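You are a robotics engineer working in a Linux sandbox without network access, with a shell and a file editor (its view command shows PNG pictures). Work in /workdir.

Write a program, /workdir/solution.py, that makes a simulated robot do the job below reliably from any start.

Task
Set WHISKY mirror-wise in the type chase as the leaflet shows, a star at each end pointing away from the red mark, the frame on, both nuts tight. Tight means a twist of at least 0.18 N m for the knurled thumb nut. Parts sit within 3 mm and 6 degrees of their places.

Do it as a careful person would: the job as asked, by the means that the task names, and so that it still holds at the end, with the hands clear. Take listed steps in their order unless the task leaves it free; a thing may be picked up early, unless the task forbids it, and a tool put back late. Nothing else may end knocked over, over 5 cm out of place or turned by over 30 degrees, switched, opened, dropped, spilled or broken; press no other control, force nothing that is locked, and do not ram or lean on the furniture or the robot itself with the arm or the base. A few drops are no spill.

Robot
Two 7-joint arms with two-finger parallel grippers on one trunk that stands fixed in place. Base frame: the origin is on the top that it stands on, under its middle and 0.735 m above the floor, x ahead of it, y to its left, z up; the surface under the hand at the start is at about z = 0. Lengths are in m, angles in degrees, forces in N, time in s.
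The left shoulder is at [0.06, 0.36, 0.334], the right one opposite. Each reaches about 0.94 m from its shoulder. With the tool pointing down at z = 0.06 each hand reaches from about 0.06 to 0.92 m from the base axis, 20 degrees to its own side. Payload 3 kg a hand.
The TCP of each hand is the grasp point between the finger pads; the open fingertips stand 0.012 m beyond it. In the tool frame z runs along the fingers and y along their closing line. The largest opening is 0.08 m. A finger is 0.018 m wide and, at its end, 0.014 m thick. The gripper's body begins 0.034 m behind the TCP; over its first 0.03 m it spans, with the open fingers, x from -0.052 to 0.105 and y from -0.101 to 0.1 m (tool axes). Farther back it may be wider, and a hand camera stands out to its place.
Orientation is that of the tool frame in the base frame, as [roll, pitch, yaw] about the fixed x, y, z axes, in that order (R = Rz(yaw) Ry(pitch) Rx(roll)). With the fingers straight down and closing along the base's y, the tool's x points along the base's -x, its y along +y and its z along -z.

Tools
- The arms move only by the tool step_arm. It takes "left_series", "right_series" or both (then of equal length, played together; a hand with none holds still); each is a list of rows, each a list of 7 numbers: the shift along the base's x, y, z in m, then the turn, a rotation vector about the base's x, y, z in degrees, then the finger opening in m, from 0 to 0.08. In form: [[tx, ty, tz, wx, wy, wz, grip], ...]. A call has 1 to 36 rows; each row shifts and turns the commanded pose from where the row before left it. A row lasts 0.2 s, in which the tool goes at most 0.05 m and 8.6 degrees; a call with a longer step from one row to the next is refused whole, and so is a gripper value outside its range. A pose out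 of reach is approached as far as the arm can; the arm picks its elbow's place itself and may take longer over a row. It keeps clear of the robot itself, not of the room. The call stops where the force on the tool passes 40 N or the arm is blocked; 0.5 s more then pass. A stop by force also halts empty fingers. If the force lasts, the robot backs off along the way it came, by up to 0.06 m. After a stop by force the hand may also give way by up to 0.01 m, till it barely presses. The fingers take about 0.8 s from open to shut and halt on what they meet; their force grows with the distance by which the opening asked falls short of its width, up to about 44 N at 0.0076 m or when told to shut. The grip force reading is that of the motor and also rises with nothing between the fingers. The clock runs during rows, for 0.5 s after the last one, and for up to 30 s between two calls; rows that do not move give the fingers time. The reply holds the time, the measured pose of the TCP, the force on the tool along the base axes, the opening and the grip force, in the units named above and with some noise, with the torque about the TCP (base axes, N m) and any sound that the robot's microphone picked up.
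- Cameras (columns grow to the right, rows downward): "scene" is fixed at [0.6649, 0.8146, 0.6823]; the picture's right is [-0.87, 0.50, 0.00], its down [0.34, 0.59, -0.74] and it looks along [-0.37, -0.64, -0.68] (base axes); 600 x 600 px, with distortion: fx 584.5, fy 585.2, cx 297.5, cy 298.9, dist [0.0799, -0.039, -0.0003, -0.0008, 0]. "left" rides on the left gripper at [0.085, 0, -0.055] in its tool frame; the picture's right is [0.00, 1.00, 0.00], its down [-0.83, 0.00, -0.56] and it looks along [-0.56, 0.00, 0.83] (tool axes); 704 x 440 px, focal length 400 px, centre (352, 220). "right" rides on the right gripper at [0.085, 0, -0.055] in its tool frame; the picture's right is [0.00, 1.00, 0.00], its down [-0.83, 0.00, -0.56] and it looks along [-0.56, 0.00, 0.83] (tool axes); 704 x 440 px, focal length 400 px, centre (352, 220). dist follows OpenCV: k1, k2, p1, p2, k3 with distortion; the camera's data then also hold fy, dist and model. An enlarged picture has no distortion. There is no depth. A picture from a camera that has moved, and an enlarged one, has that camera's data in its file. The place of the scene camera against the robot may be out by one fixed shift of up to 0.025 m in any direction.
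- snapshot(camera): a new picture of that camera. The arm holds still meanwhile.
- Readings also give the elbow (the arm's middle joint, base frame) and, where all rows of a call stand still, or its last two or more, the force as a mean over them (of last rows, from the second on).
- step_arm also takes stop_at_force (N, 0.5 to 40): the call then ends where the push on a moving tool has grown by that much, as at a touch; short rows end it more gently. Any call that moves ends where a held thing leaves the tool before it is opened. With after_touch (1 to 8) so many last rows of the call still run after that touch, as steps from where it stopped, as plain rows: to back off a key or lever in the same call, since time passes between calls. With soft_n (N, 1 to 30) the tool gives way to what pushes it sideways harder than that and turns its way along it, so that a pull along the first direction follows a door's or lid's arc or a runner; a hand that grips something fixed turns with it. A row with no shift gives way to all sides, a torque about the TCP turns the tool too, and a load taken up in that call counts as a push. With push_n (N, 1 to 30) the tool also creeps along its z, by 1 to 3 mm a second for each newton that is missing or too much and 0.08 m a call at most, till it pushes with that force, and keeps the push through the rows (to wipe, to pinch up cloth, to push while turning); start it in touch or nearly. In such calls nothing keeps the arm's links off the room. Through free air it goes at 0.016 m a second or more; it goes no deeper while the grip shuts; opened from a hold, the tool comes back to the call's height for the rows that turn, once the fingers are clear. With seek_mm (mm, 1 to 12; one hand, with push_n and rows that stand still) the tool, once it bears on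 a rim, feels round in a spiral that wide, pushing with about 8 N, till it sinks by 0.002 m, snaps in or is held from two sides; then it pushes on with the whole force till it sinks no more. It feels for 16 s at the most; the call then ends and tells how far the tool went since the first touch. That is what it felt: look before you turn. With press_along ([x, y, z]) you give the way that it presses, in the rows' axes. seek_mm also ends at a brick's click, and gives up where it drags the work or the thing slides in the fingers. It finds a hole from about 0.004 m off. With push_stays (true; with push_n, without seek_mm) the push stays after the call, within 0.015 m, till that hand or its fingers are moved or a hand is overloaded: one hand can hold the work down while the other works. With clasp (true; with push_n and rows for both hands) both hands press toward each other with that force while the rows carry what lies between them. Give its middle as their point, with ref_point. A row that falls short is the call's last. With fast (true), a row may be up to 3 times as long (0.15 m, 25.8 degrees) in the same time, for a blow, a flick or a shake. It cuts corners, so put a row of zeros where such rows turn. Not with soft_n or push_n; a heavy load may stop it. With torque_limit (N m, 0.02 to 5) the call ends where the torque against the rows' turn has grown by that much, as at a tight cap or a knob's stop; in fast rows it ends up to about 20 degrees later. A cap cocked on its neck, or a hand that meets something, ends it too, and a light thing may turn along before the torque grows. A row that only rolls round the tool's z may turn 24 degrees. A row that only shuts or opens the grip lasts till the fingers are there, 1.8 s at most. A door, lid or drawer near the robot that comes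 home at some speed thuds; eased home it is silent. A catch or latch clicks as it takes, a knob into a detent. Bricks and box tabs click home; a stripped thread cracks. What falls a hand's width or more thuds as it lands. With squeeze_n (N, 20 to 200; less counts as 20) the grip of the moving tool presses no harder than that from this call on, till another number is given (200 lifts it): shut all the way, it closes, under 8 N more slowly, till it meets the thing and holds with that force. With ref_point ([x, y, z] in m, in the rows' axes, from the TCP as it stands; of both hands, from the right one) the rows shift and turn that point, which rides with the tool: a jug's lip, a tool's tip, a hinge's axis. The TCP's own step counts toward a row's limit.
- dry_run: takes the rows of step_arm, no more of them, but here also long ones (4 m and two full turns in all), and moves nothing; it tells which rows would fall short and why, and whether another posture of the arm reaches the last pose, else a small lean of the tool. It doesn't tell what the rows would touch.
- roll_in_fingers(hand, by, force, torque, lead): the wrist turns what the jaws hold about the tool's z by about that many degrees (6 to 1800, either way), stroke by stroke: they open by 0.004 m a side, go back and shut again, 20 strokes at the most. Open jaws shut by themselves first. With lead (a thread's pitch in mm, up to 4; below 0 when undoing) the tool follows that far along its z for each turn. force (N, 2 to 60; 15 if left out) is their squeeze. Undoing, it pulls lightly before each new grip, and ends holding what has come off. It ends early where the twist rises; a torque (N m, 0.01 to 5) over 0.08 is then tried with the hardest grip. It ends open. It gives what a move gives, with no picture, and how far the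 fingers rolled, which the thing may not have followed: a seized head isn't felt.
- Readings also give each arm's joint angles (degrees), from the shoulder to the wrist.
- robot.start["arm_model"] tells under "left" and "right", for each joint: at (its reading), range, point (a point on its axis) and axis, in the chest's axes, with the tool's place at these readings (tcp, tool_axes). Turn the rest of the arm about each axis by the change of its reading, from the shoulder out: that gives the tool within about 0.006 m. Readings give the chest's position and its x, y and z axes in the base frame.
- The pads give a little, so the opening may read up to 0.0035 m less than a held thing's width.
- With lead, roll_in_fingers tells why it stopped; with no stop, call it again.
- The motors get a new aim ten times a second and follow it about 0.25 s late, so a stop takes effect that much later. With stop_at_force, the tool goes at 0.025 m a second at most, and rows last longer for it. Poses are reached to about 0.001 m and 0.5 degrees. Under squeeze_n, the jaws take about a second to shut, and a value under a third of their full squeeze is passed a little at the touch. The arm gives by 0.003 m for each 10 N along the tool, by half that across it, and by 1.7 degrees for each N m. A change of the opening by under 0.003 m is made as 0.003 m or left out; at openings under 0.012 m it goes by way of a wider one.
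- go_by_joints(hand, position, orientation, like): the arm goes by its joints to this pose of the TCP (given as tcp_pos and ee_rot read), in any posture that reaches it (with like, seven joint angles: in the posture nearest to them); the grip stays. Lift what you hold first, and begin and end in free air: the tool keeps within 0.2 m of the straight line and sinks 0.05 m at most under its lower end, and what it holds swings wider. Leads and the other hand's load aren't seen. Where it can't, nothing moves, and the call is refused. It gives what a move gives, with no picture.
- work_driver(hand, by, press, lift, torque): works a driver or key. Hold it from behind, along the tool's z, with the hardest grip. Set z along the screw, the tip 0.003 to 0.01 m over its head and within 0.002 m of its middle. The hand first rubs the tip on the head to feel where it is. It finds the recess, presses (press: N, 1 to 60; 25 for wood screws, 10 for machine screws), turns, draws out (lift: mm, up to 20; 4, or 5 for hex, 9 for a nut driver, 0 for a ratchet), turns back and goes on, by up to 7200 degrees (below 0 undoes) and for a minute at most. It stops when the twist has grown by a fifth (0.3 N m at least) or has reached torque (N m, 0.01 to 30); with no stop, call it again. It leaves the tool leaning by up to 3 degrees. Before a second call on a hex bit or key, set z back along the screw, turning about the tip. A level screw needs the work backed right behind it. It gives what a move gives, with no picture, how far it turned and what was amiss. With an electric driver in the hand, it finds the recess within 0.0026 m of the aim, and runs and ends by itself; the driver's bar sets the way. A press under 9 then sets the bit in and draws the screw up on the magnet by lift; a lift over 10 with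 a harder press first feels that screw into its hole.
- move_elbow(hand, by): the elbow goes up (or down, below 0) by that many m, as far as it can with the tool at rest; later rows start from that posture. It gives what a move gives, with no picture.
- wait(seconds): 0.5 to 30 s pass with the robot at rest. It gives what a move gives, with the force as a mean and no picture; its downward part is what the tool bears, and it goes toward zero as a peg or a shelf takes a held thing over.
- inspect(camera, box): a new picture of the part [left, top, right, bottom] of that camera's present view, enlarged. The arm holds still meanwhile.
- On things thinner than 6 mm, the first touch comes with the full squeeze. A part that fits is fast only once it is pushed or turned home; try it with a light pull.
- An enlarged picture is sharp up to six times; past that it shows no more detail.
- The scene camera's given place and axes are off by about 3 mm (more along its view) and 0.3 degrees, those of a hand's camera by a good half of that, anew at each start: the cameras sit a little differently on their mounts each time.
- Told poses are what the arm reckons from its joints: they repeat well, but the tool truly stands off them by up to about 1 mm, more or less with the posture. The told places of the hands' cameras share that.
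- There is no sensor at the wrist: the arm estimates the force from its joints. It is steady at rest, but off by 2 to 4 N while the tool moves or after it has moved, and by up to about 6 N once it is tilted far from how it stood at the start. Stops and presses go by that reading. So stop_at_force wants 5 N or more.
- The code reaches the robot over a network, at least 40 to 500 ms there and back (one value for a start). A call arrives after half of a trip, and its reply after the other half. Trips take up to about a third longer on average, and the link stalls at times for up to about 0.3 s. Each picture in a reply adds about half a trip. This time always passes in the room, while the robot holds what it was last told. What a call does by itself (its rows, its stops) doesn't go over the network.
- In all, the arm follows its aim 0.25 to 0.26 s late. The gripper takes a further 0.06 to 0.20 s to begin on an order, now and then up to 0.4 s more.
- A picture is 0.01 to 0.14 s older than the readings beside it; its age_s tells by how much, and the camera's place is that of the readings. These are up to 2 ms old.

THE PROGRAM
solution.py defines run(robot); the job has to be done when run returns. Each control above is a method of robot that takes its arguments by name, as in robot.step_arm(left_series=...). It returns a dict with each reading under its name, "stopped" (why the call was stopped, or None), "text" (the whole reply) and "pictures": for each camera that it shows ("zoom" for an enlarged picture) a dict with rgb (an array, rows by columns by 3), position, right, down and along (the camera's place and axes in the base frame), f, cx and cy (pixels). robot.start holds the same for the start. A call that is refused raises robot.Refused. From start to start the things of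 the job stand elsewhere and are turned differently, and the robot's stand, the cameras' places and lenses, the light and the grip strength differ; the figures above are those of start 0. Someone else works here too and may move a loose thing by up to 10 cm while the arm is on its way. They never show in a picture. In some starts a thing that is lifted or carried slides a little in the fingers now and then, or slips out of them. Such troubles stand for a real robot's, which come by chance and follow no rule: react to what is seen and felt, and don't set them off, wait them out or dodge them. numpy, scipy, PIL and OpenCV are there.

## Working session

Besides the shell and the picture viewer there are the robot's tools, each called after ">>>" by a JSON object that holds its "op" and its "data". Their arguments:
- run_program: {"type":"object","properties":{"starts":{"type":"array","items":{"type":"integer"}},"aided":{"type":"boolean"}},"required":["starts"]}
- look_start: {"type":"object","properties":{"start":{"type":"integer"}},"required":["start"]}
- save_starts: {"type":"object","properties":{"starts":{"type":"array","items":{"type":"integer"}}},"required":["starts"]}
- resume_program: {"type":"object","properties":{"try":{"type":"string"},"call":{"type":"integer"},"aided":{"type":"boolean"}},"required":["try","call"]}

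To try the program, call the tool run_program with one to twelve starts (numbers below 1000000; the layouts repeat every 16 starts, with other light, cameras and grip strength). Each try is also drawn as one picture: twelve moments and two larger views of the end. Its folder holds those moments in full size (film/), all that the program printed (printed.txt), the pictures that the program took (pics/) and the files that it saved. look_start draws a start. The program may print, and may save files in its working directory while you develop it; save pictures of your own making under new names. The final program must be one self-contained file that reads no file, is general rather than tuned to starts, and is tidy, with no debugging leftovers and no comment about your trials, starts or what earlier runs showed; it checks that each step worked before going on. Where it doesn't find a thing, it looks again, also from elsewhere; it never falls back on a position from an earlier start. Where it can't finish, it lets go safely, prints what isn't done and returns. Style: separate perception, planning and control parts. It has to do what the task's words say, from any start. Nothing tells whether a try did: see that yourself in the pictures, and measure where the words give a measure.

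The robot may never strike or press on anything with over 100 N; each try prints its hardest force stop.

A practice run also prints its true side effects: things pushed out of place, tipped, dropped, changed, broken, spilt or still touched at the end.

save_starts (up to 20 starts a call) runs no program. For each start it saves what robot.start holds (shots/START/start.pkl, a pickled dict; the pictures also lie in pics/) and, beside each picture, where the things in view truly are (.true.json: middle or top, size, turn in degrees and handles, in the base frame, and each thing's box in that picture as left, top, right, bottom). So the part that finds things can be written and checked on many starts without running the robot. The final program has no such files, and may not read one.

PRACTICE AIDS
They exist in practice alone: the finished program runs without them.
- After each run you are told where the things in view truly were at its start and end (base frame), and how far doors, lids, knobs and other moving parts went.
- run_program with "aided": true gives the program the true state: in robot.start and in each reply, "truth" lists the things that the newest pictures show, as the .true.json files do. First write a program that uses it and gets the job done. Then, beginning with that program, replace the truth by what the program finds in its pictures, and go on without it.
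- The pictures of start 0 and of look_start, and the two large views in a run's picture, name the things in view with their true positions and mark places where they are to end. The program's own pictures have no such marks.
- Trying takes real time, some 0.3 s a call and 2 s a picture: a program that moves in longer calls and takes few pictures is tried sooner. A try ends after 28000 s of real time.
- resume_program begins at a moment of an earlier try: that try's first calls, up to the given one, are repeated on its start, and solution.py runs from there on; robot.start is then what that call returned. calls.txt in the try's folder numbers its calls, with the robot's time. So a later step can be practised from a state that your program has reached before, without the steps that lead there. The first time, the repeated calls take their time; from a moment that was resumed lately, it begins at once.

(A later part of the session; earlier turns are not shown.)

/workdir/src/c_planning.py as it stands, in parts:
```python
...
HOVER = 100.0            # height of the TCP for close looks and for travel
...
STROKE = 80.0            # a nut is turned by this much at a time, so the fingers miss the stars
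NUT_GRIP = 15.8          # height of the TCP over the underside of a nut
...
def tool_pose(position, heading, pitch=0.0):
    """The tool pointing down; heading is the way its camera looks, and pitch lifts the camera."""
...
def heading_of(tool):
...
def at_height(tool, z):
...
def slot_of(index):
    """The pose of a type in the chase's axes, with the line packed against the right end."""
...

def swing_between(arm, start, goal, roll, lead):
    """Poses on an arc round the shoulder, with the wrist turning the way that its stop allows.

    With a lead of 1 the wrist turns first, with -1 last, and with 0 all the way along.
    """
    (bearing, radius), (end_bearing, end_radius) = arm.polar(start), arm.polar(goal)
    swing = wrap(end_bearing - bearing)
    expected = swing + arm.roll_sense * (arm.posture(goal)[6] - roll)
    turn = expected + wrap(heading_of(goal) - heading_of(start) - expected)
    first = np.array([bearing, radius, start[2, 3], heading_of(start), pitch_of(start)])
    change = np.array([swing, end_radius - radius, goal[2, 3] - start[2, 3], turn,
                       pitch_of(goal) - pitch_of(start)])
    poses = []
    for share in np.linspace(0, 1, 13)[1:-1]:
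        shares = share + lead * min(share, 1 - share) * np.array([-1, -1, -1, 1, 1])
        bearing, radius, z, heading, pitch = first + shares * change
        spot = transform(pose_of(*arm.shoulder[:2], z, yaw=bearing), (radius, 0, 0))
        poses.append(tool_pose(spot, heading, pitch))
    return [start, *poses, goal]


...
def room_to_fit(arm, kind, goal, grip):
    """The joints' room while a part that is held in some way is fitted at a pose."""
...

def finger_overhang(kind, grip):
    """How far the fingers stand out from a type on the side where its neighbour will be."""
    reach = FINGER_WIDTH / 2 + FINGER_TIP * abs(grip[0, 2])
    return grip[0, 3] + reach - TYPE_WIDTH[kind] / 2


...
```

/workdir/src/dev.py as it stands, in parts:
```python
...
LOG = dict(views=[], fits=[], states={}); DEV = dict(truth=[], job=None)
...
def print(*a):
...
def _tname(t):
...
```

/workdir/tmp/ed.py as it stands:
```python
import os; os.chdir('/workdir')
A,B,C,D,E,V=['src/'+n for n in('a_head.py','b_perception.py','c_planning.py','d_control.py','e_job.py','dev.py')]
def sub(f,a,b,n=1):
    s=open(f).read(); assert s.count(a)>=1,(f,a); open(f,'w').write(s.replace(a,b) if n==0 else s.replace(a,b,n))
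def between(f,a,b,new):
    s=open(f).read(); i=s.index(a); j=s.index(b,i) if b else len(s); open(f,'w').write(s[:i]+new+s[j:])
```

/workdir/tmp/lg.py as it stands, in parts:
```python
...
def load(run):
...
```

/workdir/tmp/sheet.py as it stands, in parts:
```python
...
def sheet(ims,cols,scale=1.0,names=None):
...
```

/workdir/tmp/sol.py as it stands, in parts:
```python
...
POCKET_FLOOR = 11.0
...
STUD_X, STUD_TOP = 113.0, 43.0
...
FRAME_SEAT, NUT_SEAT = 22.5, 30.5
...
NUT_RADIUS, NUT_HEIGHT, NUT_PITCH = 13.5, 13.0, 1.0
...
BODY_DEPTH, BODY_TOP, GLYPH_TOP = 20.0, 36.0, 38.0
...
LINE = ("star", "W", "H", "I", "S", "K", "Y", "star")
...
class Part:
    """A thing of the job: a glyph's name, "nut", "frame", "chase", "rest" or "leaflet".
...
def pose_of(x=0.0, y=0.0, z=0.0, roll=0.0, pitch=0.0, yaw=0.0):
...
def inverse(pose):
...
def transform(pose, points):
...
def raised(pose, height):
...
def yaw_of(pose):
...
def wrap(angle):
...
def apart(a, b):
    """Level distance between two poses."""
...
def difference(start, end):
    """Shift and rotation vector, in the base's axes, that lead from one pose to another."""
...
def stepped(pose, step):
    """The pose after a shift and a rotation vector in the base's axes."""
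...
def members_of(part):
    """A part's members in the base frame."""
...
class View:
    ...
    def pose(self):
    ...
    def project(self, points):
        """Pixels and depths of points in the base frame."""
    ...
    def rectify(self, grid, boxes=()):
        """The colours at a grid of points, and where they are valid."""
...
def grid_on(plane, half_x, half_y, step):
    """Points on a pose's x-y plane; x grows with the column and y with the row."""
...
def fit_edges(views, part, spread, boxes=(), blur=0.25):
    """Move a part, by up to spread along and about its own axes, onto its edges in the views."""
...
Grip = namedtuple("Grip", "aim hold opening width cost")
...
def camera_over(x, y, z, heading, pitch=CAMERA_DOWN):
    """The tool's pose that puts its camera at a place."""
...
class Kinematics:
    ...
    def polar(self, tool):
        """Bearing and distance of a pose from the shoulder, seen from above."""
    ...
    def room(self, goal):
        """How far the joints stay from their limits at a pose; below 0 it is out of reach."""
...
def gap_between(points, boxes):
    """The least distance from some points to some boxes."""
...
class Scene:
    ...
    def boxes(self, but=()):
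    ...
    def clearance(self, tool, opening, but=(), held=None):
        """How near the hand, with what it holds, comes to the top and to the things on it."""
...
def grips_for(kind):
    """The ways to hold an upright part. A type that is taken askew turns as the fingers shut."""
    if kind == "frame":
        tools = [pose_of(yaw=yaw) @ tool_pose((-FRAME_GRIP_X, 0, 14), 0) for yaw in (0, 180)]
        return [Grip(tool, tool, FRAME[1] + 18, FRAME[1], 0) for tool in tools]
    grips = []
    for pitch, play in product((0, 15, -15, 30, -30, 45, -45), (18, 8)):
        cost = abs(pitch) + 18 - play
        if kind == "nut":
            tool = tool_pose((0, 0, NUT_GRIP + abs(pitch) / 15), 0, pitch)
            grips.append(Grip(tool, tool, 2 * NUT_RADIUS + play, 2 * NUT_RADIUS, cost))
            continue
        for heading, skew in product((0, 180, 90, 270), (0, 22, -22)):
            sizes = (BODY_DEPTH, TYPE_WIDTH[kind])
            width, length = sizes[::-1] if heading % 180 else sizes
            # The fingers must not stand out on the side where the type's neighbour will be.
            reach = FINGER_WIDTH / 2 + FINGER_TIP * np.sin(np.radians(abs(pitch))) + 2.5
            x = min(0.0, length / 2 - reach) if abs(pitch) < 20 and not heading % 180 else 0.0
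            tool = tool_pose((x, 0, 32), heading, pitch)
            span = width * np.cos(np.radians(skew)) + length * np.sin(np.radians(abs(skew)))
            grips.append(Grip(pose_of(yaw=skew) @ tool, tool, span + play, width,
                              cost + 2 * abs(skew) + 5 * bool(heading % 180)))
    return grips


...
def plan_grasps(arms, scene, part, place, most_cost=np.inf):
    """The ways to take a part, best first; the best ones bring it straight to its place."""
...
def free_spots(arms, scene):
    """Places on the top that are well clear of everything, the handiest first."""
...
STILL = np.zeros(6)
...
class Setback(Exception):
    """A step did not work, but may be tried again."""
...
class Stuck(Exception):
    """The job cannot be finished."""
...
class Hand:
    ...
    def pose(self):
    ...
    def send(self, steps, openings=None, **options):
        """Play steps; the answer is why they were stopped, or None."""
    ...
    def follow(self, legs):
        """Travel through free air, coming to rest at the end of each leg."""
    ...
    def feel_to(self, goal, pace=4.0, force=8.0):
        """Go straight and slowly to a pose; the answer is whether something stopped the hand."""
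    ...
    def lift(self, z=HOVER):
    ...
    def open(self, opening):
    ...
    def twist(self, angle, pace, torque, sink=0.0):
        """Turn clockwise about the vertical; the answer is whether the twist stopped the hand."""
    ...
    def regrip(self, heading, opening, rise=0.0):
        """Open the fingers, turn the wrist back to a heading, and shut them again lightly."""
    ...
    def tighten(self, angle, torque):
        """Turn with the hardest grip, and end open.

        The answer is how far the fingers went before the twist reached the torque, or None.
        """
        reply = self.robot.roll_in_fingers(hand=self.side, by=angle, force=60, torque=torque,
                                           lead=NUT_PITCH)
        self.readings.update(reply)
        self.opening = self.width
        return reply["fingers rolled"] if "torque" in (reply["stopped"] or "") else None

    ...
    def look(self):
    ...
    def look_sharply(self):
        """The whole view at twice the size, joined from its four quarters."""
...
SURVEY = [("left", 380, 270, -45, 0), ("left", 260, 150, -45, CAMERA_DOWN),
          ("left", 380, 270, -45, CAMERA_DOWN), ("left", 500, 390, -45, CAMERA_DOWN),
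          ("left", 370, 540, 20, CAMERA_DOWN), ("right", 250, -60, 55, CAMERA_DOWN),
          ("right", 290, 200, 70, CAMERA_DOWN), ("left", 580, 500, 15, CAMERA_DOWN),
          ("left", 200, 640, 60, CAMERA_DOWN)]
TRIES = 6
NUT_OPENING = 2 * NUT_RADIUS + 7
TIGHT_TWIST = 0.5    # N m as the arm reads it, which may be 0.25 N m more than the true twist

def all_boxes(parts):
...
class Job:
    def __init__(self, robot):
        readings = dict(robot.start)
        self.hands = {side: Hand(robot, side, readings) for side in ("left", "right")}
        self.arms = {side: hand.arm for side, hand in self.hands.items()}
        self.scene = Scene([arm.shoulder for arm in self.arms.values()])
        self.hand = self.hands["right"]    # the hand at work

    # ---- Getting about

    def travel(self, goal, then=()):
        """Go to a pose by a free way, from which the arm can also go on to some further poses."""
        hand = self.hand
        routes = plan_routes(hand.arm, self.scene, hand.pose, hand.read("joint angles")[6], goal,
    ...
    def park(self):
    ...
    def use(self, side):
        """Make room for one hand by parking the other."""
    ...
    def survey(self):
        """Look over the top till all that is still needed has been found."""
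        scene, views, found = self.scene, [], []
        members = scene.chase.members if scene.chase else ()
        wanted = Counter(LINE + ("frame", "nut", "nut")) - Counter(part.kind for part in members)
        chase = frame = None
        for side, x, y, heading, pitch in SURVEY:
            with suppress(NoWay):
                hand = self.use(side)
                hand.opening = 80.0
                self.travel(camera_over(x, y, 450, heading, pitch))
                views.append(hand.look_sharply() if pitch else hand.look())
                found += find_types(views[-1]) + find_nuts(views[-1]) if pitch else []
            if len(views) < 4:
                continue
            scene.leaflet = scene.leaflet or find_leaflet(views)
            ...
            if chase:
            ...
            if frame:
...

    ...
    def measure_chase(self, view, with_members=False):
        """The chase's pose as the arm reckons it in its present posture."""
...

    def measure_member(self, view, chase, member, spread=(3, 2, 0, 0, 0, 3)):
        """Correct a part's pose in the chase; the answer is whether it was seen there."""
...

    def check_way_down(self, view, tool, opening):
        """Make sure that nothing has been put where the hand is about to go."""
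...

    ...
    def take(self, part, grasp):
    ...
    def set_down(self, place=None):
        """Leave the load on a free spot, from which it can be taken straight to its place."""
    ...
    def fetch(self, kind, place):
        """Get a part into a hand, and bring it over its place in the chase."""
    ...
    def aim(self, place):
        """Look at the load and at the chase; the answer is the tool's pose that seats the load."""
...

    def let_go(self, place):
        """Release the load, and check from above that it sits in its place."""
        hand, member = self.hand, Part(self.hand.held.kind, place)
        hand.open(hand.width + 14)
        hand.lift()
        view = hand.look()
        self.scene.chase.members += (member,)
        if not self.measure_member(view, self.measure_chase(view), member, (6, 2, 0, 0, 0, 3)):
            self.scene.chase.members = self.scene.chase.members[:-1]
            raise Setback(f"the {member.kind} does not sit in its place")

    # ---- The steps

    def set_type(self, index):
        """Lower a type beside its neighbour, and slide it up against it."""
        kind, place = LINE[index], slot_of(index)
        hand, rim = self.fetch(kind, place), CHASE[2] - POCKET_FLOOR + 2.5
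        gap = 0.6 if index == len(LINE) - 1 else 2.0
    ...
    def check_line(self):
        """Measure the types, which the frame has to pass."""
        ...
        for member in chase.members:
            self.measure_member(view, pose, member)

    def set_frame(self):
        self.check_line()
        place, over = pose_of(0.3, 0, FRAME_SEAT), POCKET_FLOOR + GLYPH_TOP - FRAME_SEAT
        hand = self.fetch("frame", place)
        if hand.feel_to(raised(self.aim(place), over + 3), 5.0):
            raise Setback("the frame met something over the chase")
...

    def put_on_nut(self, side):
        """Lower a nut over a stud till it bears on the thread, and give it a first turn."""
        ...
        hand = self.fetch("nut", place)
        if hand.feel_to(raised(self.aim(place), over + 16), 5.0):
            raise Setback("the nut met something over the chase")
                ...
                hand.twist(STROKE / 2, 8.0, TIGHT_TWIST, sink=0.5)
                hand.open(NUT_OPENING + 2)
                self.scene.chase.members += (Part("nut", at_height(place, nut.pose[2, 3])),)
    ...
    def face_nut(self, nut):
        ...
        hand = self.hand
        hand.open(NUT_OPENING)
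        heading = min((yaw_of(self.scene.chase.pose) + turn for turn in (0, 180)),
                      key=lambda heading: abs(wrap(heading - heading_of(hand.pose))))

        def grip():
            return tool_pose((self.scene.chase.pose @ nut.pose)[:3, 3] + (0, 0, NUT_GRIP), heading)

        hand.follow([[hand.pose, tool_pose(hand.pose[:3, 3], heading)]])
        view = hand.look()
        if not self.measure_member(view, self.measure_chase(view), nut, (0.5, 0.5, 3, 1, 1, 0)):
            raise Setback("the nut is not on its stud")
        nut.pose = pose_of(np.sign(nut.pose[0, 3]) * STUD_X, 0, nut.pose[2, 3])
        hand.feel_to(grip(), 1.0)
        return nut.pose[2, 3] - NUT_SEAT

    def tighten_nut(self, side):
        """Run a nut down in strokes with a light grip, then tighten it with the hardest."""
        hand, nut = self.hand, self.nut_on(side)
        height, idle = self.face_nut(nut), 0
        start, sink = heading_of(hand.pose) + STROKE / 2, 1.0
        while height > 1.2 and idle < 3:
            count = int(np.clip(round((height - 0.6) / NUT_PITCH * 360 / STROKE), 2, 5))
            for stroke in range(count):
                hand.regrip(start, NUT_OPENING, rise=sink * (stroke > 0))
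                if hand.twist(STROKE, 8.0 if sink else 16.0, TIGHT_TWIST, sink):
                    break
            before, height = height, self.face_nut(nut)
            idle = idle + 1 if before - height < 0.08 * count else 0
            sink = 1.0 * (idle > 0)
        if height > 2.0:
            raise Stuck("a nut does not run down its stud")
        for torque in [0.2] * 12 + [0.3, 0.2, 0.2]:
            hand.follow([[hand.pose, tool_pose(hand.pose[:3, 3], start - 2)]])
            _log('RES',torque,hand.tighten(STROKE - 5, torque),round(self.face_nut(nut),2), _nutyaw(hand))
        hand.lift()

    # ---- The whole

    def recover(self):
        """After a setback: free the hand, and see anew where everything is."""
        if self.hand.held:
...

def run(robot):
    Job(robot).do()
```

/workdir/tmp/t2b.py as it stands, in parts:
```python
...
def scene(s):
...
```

```bash
cd /workdir && grep "RES\|PRINT" runs/032_start13/log.txt | cut -c1-300
```

```text
RES 0.2 None None 2 974 [430.7 276.8  47.7] 1.59 172.0
RES 0.2 None None 2 989 [430.1 276.6  47.6] 1.24 97.0
RES 0.2 None None 2 1003 [431.  276.6  47.7] 1.08 22.0
RES 0.2 None None 2 1017 [430.6 276.8  46.9] 0.65 -53.0
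RES 0.2 None None 2 1032 [429.7 276.7  47.5] 0.49 -127.0
RES 0.2 None None 2 1048 [430.2 276.7  46.5] 0.74 174.0
RES 0.2 None None 2 1066 [430.1 276.8  46.9] 0.31 116.0
RES 0.2 21.0 the twist at the wrist rose to the torque asked for 2 1086 [430.4 276.5  46.2] 0.59 100.0
RES 0.2 1.0 the twist at the wrist rose to the torque asked for 2 1105 [430.3 276.3  46.8] 0.38 95.0
RES 0.2 2.0 the twist at the wrist rose to the torque asked for 2 1125 [430.5 277.3  46.1] 0.36 93.0
RES 0.25 37.0 the twist at the wrist rose to the torque asked for 2 1147 [430.1 276.8  47.2] 0.2 92.0
RES 0.3 None None 3 1170 [430.5 277.2  46.8] 0.3 90.0
RES 0.35 None None 2 1186 [430.5 276.9  46.8] 0.07 88.0
RES 0.2 11.0 the twist at the wrist rose to the torque asked for 2 1206 [430.3 277.4  46.2] 0.1 88.0
RES 0.2 11.0 the twist at the wrist rose to the torque asked for 2 1226 [430.2 277.1  46.4] 0.37 88.0
```

```bash
cd /workdir && PYTHONPATH=tmp python3 - <<'EOF'
from ed import *
sub(C,'''def swing_between(''','''def plan_members():
    """All that goes into the chase, in the leaflet's order."""
    return [*(Part(kind, slot_of(index)) for index, kind in enumerate(LINE)),
            Part("frame", pose_of(0.3, 0, FRAME_SEAT)),
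            *(Part("nut", pose_of(side * STUD_X, 0, NUT_SEAT)) for side in (1, -1))]


def swing_between(''')
sub(E,"TIGHT_TWIST = 0.5    # N m as the arm reads it, which may be 0.25 N m more than the true twist",
"""TIGHT, FIRM = 0.2, 0.35    # N m: the twist that a nut must bear, and the one that it is then given
JAMMED = 0.5               # N m, as the arm reads it while it turns""")
sub(E,"TIGHT_TWIST","JAMMED",0)
sub(E,'''        self.hand = self.hands["right"]    # the hand at work
''','''        self.hand = self.hands["right"]    # the hand at work
        self.doubts = []

    def missing(self):
        """The parts that are not yet in the chase, each at its place there."""
        return plan_members()[len(self.scene.chase.members) if self.scene.chase else 0:]
''')
between(E,"    def measure_member(","    def check_way_down(",'''    def measure_member(self, views, chase, member, spread=(3, 2, 0, 0, 0, 3), least=0.3):
        """Correct a part's pose in the chase; the answer is whether it was seen there."""
        others = [other for other in self.scene.chase.members if other is not member]
        hidden = all_boxes([Part("chase", chase), *members_of(Part("chase", chase, members=others))])
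        fit = fit_edges(views, Part(member.kind, chase @ member.pose), spread, hidden)
        if fit.support[1] > least:
            member.pose = inverse(chase) @ fit.pose
        return fit.support[1] > least

''')
between(E,"    def let_go(self, place):","    # ---- The steps",'''    def let_go(self, place):
        """Release the load, and check from above that it sits in its place."""
        hand, member = self.hand, Part(self.hand.held.kind, place)
        hand.open(hand.width + 14)
        hand.lift()
        view = hand.look()
        if not self.measure_member([view], self.measure_chase(view), member, (6, 2, 0, 0, 0, 3)):
            raise Setback(f"the {member.kind} does not sit in its place")
        self.scene.chase.members += (member,)

''')
sub(E,'''    def set_type(self, index):
        """Lower a type beside its neighbour, and slide it up against it."""
        kind, place = LINE[index], slot_of(index)
''','''    def set_type(self, kind, place):
        """Lower a type beside its neighbour, and slide it up against it."""
        index = len(self.scene.chase.members)
''')
sub(E,"self.measure_member(view, pose, member)","self.measure_member([view], pose, member)")
sub(E,'''    def set_frame(self):
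        self.check_line()
        place, over = pose_of(0.3, 0, FRAME_SEAT), POCKET_FLOOR + GLYPH_TOP - FRAME_SEAT
        hand = self.fetch("frame", place)
''','''    def set_frame(self, place):
        self.check_line()
        hand, over = self.fetch("frame", place), POCKET_FLOOR + GLYPH_TOP - FRAME_SEAT
''')
between(E,"    def put_on_nut(self, side):","        if hand.feel_to(raised(self.aim(place), over + 16)",'''    def put_on_nut(self, place):
        """Lower a nut over a stud till it bears on the thread, and give it a first turn."""
        hand, over = self.fetch("nut", place), STUD_TOP - NUT_SEAT
''')
between(E,'''                hand.open(NUT_OPENING + 2)''',"def run(robot):",'''                hand.open(NUT_OPENING)
                nut.pose = at_height(place, nut.pose[2, 3])
                self.face_nut(nut)
                self.scene.chase.members += (nut,)
                return
            hand.lift(tool[2, 3] + over + 16)
        raise Setback("the nut does not go over the stud")

    def face_nut(self, nut):
        """Set the open fingers round a nut on its stud; the answer is its height over its seat."""
        hand, chase = self.hand, self.scene.chase
        heading = min((yaw_of(chase.pose) + turn for turn in (0, 180)),
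                      key=lambda heading: abs(wrap(heading - heading_of(hand.pose))))
        hand.follow([[hand.pose, tool_pose(hand.pose[:3, 3], heading)]])
        view = hand.look()
        if not self.measure_member([view], self.measure_chase(view), nut, (0.5, 0.5, 3, 1, 1, 0)):
            raise Setback("the nut is not on its stud")
        nut.pose = pose_of(np.sign(nut.pose[0, 3]) * STUD_X, 0, nut.pose[2, 3])
        hand.feel_to(tool_pose((chase.pose @ nut.pose)[:3, 3] + (0, 0, NUT_GRIP), heading), 1.0)
        return nut.pose[2, 3] - NUT_SEAT

    def run_nut_down(self, nut):
        """Turn a nut with a light grip till it is near its seat, pressing on it if it idles."""
        hand, height, idle, sink = self.hand, self.face_nut(nut), 0, 1.0
        start = heading_of(hand.pose) + STROKE / 2
        while height > 0.9 and idle < 3:
            count = int(np.clip(round((height - 0.3) / NUT_PITCH * 360 / STROKE), 2, 5))
            for stroke in range(count):
                hand.regrip(start, NUT_OPENING, rise=sink * (stroke > 0))
                if hand.twist(STROKE, 8.0 if sink else 16.0, JAMMED, sink):
                    break
            hand.open(NUT_OPENING)
            before, height = height, self.face_nut(nut)
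            idle = idle + 1 if before - height < 0.08 * count else 0
            sink = 1.0 * (idle > 0)
        if height > 2.0:
            raise Setback("the nut does not run down its stud")

    def tighten_nut(self):
        """Run the newest nut down, and tighten it with the hardest grip."""
        nut, chase = self.scene.chase.members[-1], self.scene.chase
        if apart(self.hand.pose, chase.pose @ nut.pose) > 5:
            side, tool = plan_nut_grip(self.arms, chase.pose @ nut.pose)
            self.use(side).opening = NUT_OPENING
            self.travel(at_height(tool, HOVER), then=[tool])
        self.run_nut_down(nut)
        hand = self.hand
        start = tool_pose(hand.pose[:3, 3], heading_of(hand.pose) + STROKE / 2 - 2)

        def stroke(torque):
            hand.follow([[hand.pose, start]])
            return hand.tighten(STROKE - 5, torque)

        tight = any(stroke(TIGHT) for _ in range(10))
        tight = stroke(FIRM) or stroke(FIRM) or tight
        if not tight or self.face_nut(nut) > 1.5:
            self.doubts.append("a nut may not be tight")
        hand.lift()

    def fit(self, count):
        """Bring the next part to its place, unless the chase already holds so many."""
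        if len(self.scene.chase.members) >= count:
            return
        part = self.missing()[0]
        if part.kind == "frame":
            self.set_frame(part.pose)
        elif part.kind == "nut":
            self.put_on_nut(part.pose)
        else:
            self.set_type(part.kind, part.pose)

    # ---- The whole

    def recover(self):
        """After a setback: free the hand, and see anew where everything is."""
        if self.hand.held:
            self.set_down()
        self.hand.open(max(self.hand.opening, self.hand.width + 8))
        self.hand.lift()
        self.survey()

    def attempt(self, step, *arguments):
        for number in range(TRIES):
            try:
                if number:
                    self.recover()
                return step(*arguments)
            except Setback as setback:
                print(f"Setback: {setback}.")
        raise Stuck("too many setbacks")

    def leave(self):
        """Let go of any load where it can stand, and take the hand away."""
        with suppress(Setback, Stuck):
            if self.hand.held:
                self.set_down()
        with suppress(Setback):
            self.hand.lift()
            self.park()

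    def do(self):
        steps = [("finding the parts", self.survey)]
        for count, part in enumerate(plan_members(), 1):
            steps += [(f"fitting part {count} ({part.kind})", self.fit, count)]
            steps += [(f"tightening part {count}", self.tighten_nut)] * (part.kind == "nut")
        try:
            while steps:
                self.attempt(*steps[0][1:])
                steps.pop(0)
        except Stuck as reason:
            self.doubts.append(f"{reason}; not done: {', '.join(step[0] for step in steps)}")
        self.leave()
        print(f"Unfinished: {'; '.join(self.doubts)}." if self.doubts else
              "Done: the line is set, the frame is on and both nuts are tight.")


''')
sub(D,'''        """Turn with the hardest grip, and end open.

        The answer is how far the fingers went before the twist reached the torque, or None.
        """''','''        """Turn with the hardest grip and end open; the answer is whether the torque was reached."""''')
sub(D,'''return reply["fingers rolled"] if "torque" in (reply["stopped"] or "") else None''','''return "torque asked" in (reply["stopped"] or "")''')
sub(C,'''def finger_overhang(''','''def plan_nut_grip(arms, pose):
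    """The hand that best turns a nut on its stud, and its tool's pose."""
    grips = [tool_pose((0, 0, NUT_GRIP), heading) for heading in (0, 180)]
    side, grip = max(product(arms, grips),
                     key=lambda way: min(40, room_to_fit(arms[way[0]], "nut", pose, way[1])))
    return side, pose @ grip


def finger_overhang(''')
# survey: adopt the part that was being fitted
sub(E,'''        wanted = Counter(LINE + ("frame", "nut", "nut")) - Counter(part.kind for part in members)
''','''        wanted = Counter(part.kind for part in self.missing())
''')
EOF
grep -n "def grips_for" -A3 src/c_planning.py | head; python3 build.py dev
```

```text
234:def grips_for(kind):
235-    """The ways to hold an upright part. A type that is taken askew turns as the fingers shut."""
236-    if kind == "frame":
237-        tools = [pose_of(yaw=yaw) @ tool_pose((-FRAME_GRIP_X, 0, 14), 0) for yaw in (0, 180)]
built 1869 lines
```

```bash
cd /workdir && PYTHONPATH=tmp python3 - <<'EOF'
from ed import *
sub(C,'''            tool = tool_pose((0, 0, NUT_GRIP + abs(pitch) / 15), 0, pitch)
            grips.append(Grip(tool, tool, 2 * NUT_RADIUS + play, 2 * NUT_RADIUS, cost))
''','''            tools = [tool_pose((0, 0, NUT_GRIP + abs(pitch) / 15), turn, pitch) for turn in (0, 180)]
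            grips += [Grip(tool, tool, 2 * NUT_RADIUS + play, 2 * NUT_RADIUS, cost) for tool in tools]
''')
EOF
cat > src/x1.py <<'EOF'
def experiment(robot):
    job=Job(robot); job.survey(); s=job.scene
    rnd=np.random.default_rng(int(abs(s.chase.pose[0,3]*7+s.chase.pose[1,3])))
    for n in (1,2,3): job.attempt(job.fit,n)
    C=s.chase.pose
    spots=[C@pose_of(rnd.uniform(-75,-20),rnd.uniform(-25,15)), C@pose_of(rnd.uniform(20,110),rnd.uniform(-35,0))]
    todo=[p for p in s.loose if p.kind!='frame']; rnd.shuffle(todo)
    used=[]
    for k,part in enumerate(todo):
        try:
            gs=[g for g in plan_grasps(job.arms,s,part,None,most_cost=6) if g.side=='left']
            if not gs: continue
            job.take(part,gs[rnd.integers(len(gs))]); hand=job.hand
            if spots and (part.kind!='nut' or rnd.random()<0.3): spot,tilt=spots.pop(),rnd.uniform(0,10)
            else:
                free=[p for p in free_spots(job.arms,s) if all(apart(p,u)>85 for u in used) and job.arms['left'].polar(p)[1]>300 and gap_between(p[None,:3,3],s.boxes())>60]
                spot,tilt=(free[0] if free else hand.pose),rnd.uniform(35,55)*(1.5 if part.kind=='nut' else 1)
            used.append(spot); b=job.arms['left'].polar(spot)[0]
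            for _ in range(12):
                tool=tool_pose((*spot[:2,3],100),b+rnd.uniform(-150,100),tilt*rnd.choice([-1,1]))
                if job.arms['left'].room(tool)>8 and s.clearance(tool,50)>15:
                    try: job.travel(tool); break
                    except NoWay: pass
            hand.open(70); hand.send([STILL]*3); hand.lift(130)
        except Setback as e: print(e); job.hand.held=None; job.hand.lift()
    try:
        fr=[p for p in s.loose if p.kind=='frame'][0]
        job.take(fr,plan_grasps(job.arms,s,fr,pose_of(0,0,22))[0]); hand=job.hand
        goal=C@inverse(hand.held.pose); sh=rnd.uniform(0.25,0.75)
        goal=min([goal,C@pose_of(yaw=180)@inverse(hand.held.pose)],key=lambda g:abs(wrap(heading_of(g)-heading_of(hand.pose))))
        hand.follow([[hand.pose,stepped(hand.pose,difference(hand.pose,at_height(goal,100))*sh)]]); hand.open(80); hand.send([STILL]*3)
    except Setback as e: print(e)
    hand=job.use('left'); LOG['cases']=[]; LOG['high']=[]; T={}
    for side,x,y,h,p in SURVEY[1:5]:
        hand.opening=80.; job.travel(camera_over(x,y,450,h,p)); LOG['high'].append(hand.look_sharply().id)
        for t in robot.snapshot(camera='left')['truth']: T[tuple(t['centre'])]=t
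    LOG['T']=list(T.values())
    for t in T.values():
        k=_tname(t)
        if k in(None,'chase','rest','leaflet'): continue
        c=np.array(t['centre'])*1e3; rel=transform(inverse(C),c)
        if k in('star','W','H') and abs(rel[1])<3 and t['tilt']<3 and 10<rel[0]<85: continue
        if t['tilt']<4 and t['foot_top_z'][0]<0.002: continue
        ids=[]; b=job.arms['left'].polar(pose_of(*c))[0]
        for h in(-160,-70,20,110):
            tool=tool_pose((*c[:2]+rnd.normal(size=2)*4,125),b+h)
            if job.arms['left'].room(tool)>2 and s.clearance(tool,80)>10:
                try: job.travel(tool); ids.append(hand.look().id)
                except Setback: pass
        LOG['cases'].append((k,t,ids)); print(k,rel.round(),t['tilt'],t['foot_top_z'],len(ids))
EOF
python3 build.py dev x1
```

```text
built 1921 lines
```

>>> {"op": "run_program", "data": {"starts": [6,7,8,10], "aided": true}}

```text
start 6: the program ran to its end; ended at 441 s after 289 calls; force stops 0; side effects: none; picture: runs/033_start6/film.png
truly, at the start (base frame, m): steel type chase middle [0.457, 0.282, 0.022], turned -138.0 degrees; brass star type middle [0.305, 0.339, 0.019], turned 31.0 degrees; brass letter y type middle [0.3, 0.264, 0.019], turned 141.0 degrees; brass letter k type middle [0.625, 0.471, 0.019], turned 145.0 degrees; brass letter s type middle [0.359, 0.316, 0.019], turned -166.0 degrees; brass letter i type middle [0.367, 0.428, 0.019], turned -67.0 degrees; brass letter h type middle [0.296, 0.183, 0.019], turned 139.0 degrees; brass letter w type middle [0.289, 0.405, 0.019], turned 75.0 degrees; brass star type middle [0.429, 0.517, 0.019], turned 117.0 degrees; orange clamp frame middle [0.592, 0.281, 0.018], turned -135.0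 degrees; knurled thumb nut middle [0.451, 0.148, 0.007], turned 136.0 degrees; knurled thumb nut middle [0.332, 0.081, 0.007], turned 119.0 degrees; strap stamp leaflet middle [0.637, 0.097, 0.133], turned -133.0 degrees; frame rest middle [0.592, 0.281, 0.007], turned -135.0 degrees; small carton of snaps middle [0.432, -0.289, 0.029], turned -138.0 degrees
truly, at the end (base frame, m): steel type chase middle [0.457, 0.282, 0.022], turned -138.0 degrees; brass star type middle [0.393, 0.24, 0.03], turned -138.0 degrees; brass letter y type middle [0.3, 0.264, 0.019], turned 141.0 degrees; brass letter k type middle [0.458, 0.297, 0.023], turned 126.0 degrees; brass letter s type middle [0.309, 0.331, 0.009], turned -29.0 degrees; brass letter i type middle [0.393, 0.467, 0.007], turned 97.0 degrees; brass letter h type middle [0.433, 0.275, 0.03], turned -138.0 degrees; brass letter w type middle [0.412, 0.257, 0.03], turned -138.0 degrees; brass star type middle [0.388, 0.333, 0.012], turned 140.0 degrees; orange clamp frame middle [0.544, 0.285, 0.017], turned -136.0 degrees; knurled thumb nut middle [0.294, 0.179, 0.007], turned -177.0 degrees; knurled thumb nut middle [0.186, 0.077, 0.007], turned -31.0 degrees; frame rest middle [0.592, 0.281, 0.007], turned -135.0 degrees; strap stamp leaflet middle [0.637, 0.097, 0.133], turned -133.0 degrees
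K [-10.   1.  23.] 97 [0.007, 0.038] 3
S [  78. -124.    9.] 90 [0.0, 0.017] 0
I [ -75. -169.    7.] 90 [0.0, 0.014] 3
star [ 18. -73.  12.] 97 [-0.003, 0.027] 3
frame [-66.  67.  17.] 6 [0.01, 0.024] 3

start 7: the program ran to its end; ended at 453 s after 277 calls; force stops 0; side effects: none; picture: runs/033_start7/film.png
truly, at the start (base frame, m): steel type chase middle [0.484, 0.301, 0.022], turned -133.0 degrees; brass star type middle [0.307, 0.194, 0.019], turned -88.0 degrees; brass letter y type middle [0.199, 0.315, 0.019], turned 43.0 degrees; brass letter k type middle [0.468, 0.549, 0.019], turned 112.0 degrees; brass letter s type middle [0.342, 0.351, 0.019], turned 10.0 degrees; brass letter i type middle [0.41, 0.4, 0.019], turned 67.0 degrees; brass letter h type middle [0.228, 0.211, 0.019], turned -133.0 degrees; brass letter w type middle [0.371, 0.437, 0.019], turned -61.0 degrees; brass star type middle [0.434, 0.444, 0.019], turned 98.0 degrees; orange clamp frame middle [0.573, 0.246, 0.018], turned -139.0 degrees; knurled thumb nut middle [0.44, 0.046, 0.007], turned 154.0 degrees; knurled thumb nut middle [0.372, 0.118, 0.007], turned -29.0 degrees; strap stamp leaflet middle [0.671, 0.076, 0.133], turned -132.0 degrees; frame rest middle [0.573, 0.246, 0.007], turned -139.0 degrees; small carton of rivets middle [0.543, -0.178, 0.025], turned -131.0 degrees; small carton of burrs middle [0.488, -0.234, 0.033], turned -136.0 degrees
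truly, at the end (base frame, m): steel type chase middle [0.484, 0.301, 0.022], turned -133.0 degrees; brass star type middle [0.425, 0.254, 0.03], turned -133.0 degrees; brass letter y type middle [0.199, 0.315, 0.019], turned 43.0 degrees; brass letter k type middle [0.514, 0.343, 0.029], turned 137.0 degrees; brass letter s type middle [0.342, 0.351, 0.019], turned 10.0 degrees; brass letter i type middle [0.341, 0.219, 0.007], turned -45.0 degrees; brass letter h type middle [0.461, 0.293, 0.03], turned 47.0 degrees; brass letter w type middle [0.443, 0.273, 0.03], turned -133.0 degrees; brass star type middle [0.311, 0.201, 0.012], turned -112.0 degrees; orange clamp frame middle [0.533, 0.26, 0.015], turned -124.0 degrees; knurled thumb nut middle [0.308, 0.099, 0.007], turned -170.0 degrees; knurled thumb nut middle [0.379, 0.492, 0.007], turned 58.0 degrees; frame rest middle [0.573, 0.246, 0.007], turned -139.0 degrees
K [-52.   6.  29.] 61 [0.01, 0.047] 3
I [157. -35.   7.] 90 [0.0, 0.014] 3
star [191. -44.  12.] 90 [0.0, 0.023] 0
frame [-4. 77. 15.] 173 [0.0, 0.031] 3
nut [267.  23.   7.] 180 [0.0, 0.013] 3
nut [ -67. -195.    7.] 180 [0.0, 0.013] 3

start 8: the program ran to its end; ended at 455 s after 337 calls; force stops 0; side effects: none; picture: runs/033_start8/film.png
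truly, at the start (base frame, m): steel type chase middle [0.331, 0.161, 0.022], turned -136.0 degrees; brass star type middle [0.216, 0.228, 0.019], turned -102.0 degrees; brass letter y type middle [0.12, 0.136, 0.019], turned 54.0 degrees; brass letter k type middle [0.364, 0.319, 0.019], turned -28.0 degrees; brass letter s type middle [0.255, 0.194, 0.019], turned 136.0 degrees; brass letter i type middle [0.405, 0.366, 0.019], turned -121.0 degrees; brass letter h type middle [0.148, -0.072, 0.019], turned -121.0 degrees; brass letter w type middle [0.3, 0.261, 0.019], turned -54.0 degrees; brass star type middle [0.21, 0.402, 0.019], turned 40.0 degrees; orange clamp frame middle [0.471, 0.103, 0.018], turned -132.0 degrees; knurled thumb nut middle [0.293, -0.03, 0.007], turned -1.0 degrees; knurled thumb nut middle [0.206, -0.101, 0.007], turned -68.0 degrees; strap stamp leaflet middle [0.601, -0.005, 0.133], turned -135.0 degrees; frame rest middle [0.471, 0.103, 0.007], turned -132.0 degrees
truly, at the end (base frame, m): steel type chase middle [0.331, 0.161, 0.022], turned -136.0 degrees; brass star type middle [0.269, 0.116, 0.03], turned -136.0 degrees; brass letter k type middle [0.063, 0.03, 0.012], turned 118.0 degrees; brass letter s type middle [0.255, 0.194, 0.019], turned 136.0 degrees; brass letter i type middle [0.405, 0.366, 0.019], turned -121.0 degrees; brass letter h type middle [0.307, 0.153, 0.03], turned -136.0 degrees; brass letter w type middle [0.288, 0.135, 0.03], turned -136.0 degrees; orange clamp frame middle [0.394, 0.139, 0.01], turned -135.0 degrees; knurled thumb nut middle [0.338, 0.193, 0.024], turned -93.0 degrees; frame rest middle [0.471, 0.104, 0.007], turned -132.0 degrees; strap stamp leaflet middle [0.601, -0.005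, 0.133], turned -135.0 degrees
K [285. -79.  12.] 97 [-0.003, 0.027] 0
frame [-29.  70.  10.] 15 [0.0, 0.019] 3
nut [-26.  -7.  24.] 63 [0.005, 0.043] 3
nut [215. -34.   7.] 180 [0.0, 0.013] 0

start 10: the program ran to its end; ended at 409 s after 225 calls; force stops 0; side effects: none; picture: runs/033_start10/film.png
truly, at the start (base frame, m): steel type chase middle [0.414, 0.23, 0.022], turned -133.0 degrees; brass star type middle [0.279, 0.381, 0.019], turned -140.0 degrees; brass letter y type middle [0.273, 0.22, 0.019], turned 42.0 degrees; brass letter k type middle [0.516, 0.378, 0.019], turned -84.0 degrees; brass letter s type middle [0.251, 0.273, 0.019], turned 135.0 degrees; brass letter i type middle [0.353, 0.348, 0.019], turned -125.0 degrees; brass letter h type middle [0.248, 0.071, 0.019], turned -85.0 degrees; brass letter w type middle [0.332, 0.279, 0.019], turned -154.0 degrees; brass star type middle [0.352, 0.405, 0.019], turned 32.0 degrees; orange clamp frame middle [0.502, 0.18, 0.018], turned -135.0 degrees; knurled thumb nut middle [0.357, 0.058, 0.007], turned 154.0 degrees; knurled thumb nut middle [0.311, -0.018, 0.007], turned 163.0 degrees; strap stamp leaflet middle [0.617, 0.038, 0.133], turned -128.0 degrees; frame rest middle [0.502, 0.18, 0.007], turned -135.0 degrees
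truly, at the end (base frame, m): steel type chase middle [0.414, 0.23, 0.022], turned -133.0 degrees; brass star type middle [0.355, 0.183, 0.03], turned -133.0 degrees; brass letter y type middle [0.258, 0.235, 0.019], turned 44.0 degrees; brass letter k type middle [0.287, 0.195, 0.012], turned -140.0 degrees; brass letter s type middle [0.251, 0.273, 0.019], turned 135.0 degrees; brass letter i type middle [0.353, 0.348, 0.019], turned -125.0 degrees; brass letter h type middle [0.391, 0.222, 0.03], turned -133.0 degrees; brass letter w type middle [0.372, 0.202, 0.03], turned -133.0 degrees; brass star type middle [0.352, 0.405, 0.019], turned 32.0 degrees; orange clamp frame middle [0.449, 0.211, 0.015], turned -133.0 degrees; knurled thumb nut middle [0.209, 0.01, 0.007], turned 53.0 degrees; knurled thumb nut middle [0.305, 0.126, 0.007], turned -61.0 degrees; frame rest middle [0.502, 0.18, 0.007], turned -135.0 degrees; strap stamp leaflet middle [0.617, 0.038, 0.133], turned -128.0 degrees; small carton of rivets middle [0.472, -0.249, 0.025], turned -131.0 degrees
K [113. -57.  12.] 97 [-0.003, 0.027] 0
frame [-10.  50.  15.] 30 [0.0, 0.029] 3
nut [151.   3.   7.] 180 [0.0, 0.013] 3
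```

```bash
cd /workdir; cd tmp && python3 - <<'EOF'
from lg import *
ims=[];names=[]
for run in('033_start6','033_start7','033_start8','033_start10'):
    L=load(run)
    for k,t,ids in L['cases']:
        if k=='frame': continue
        for i in ids:
            v=view(L,i); u=v.project(np.array([t['centre']])*1e3)[0][0].astype(int)
            im=cv2.copyMakeBorder(v.rgb,100,100,100,100,0)[u[1]+20:u[1]+180,u[0]+20:u[0]+180]
            ims.append(np.ascontiguousarray(im[::-1,::-1,::-1])); names.append(f"{run[9:]} {k} {t['tilt']} v{i}")
cv2.imwrite('o.png',sheet(ims,6,1.25,names)); print(len(ims))
EOF
```

```text
27
```

View /workdir/tmp/o.png

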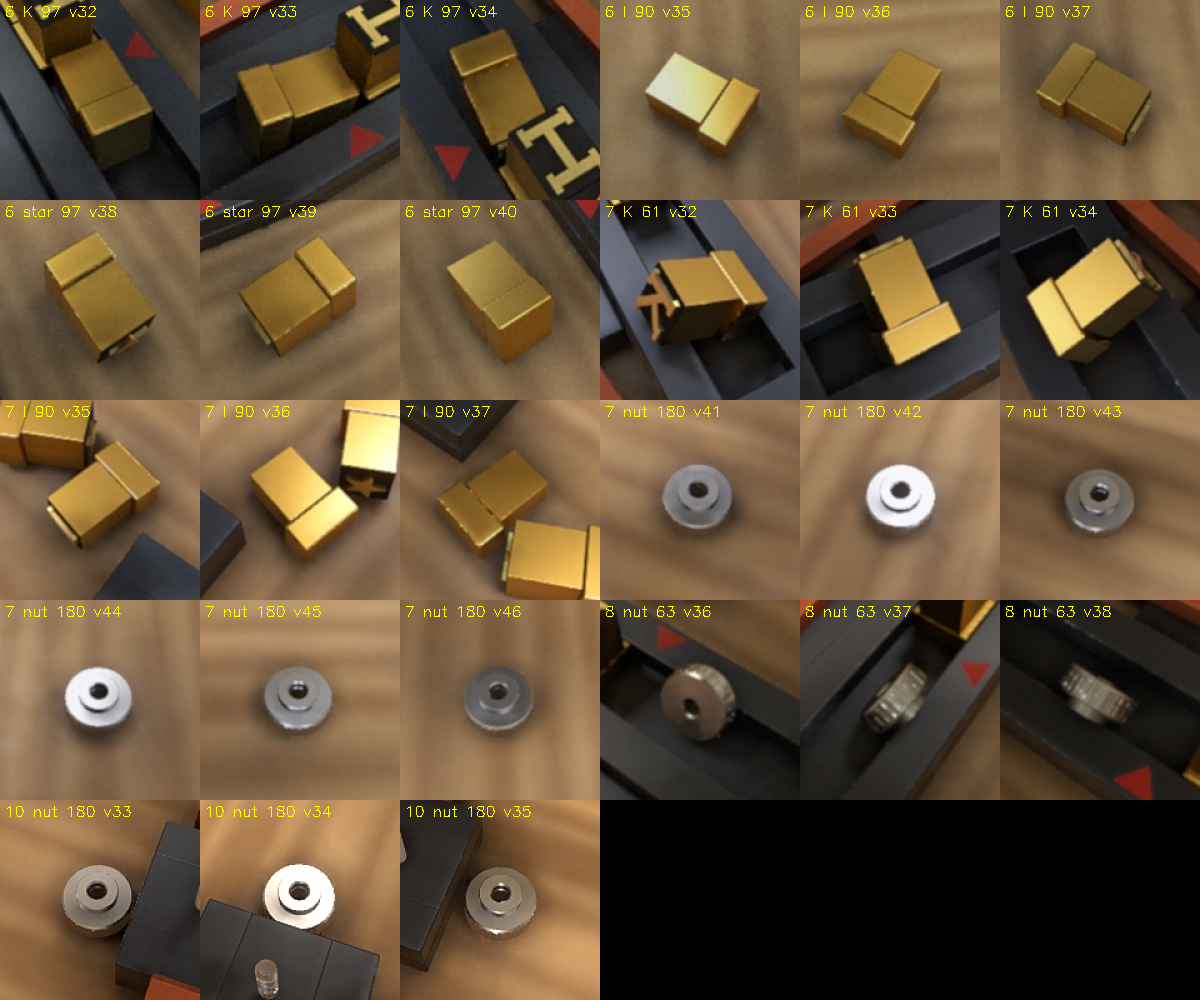

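```bash
cd /workdir/tmp && python3 - <<'EOF'
from lg import *
ims=[];names=[]
for run in('033_start6','033_start7','033_start8','033_start10'):
    L=load(run); V=[view(L,i) for i in L['high']]
    C=L['states']['end']['chase'][1]
    grid=grid_on(C@pose_of(20,-60,12),300,200,1.0)
    joined,nearest=np.zeros(grid.shape,np.float32),np.full(grid.shape[:2],np.inf)
    for v in V:
        col,valid=v.rectify(grid); sl=np.linalg.norm(grid[...,:2]-v.pose[:2,3],axis=-1)
        b=valid&(sl<nearest); joined[b],nearest[b]=col[b],sl[b]
    ims.append(np.ascontiguousarray(joined[::-1,:,::-1].astype(np.uint8))); names.append(run)
cv2.imwrite('o.png',sheet(ims,2,1.15,names))
EOF
```

```text
(no output)
```

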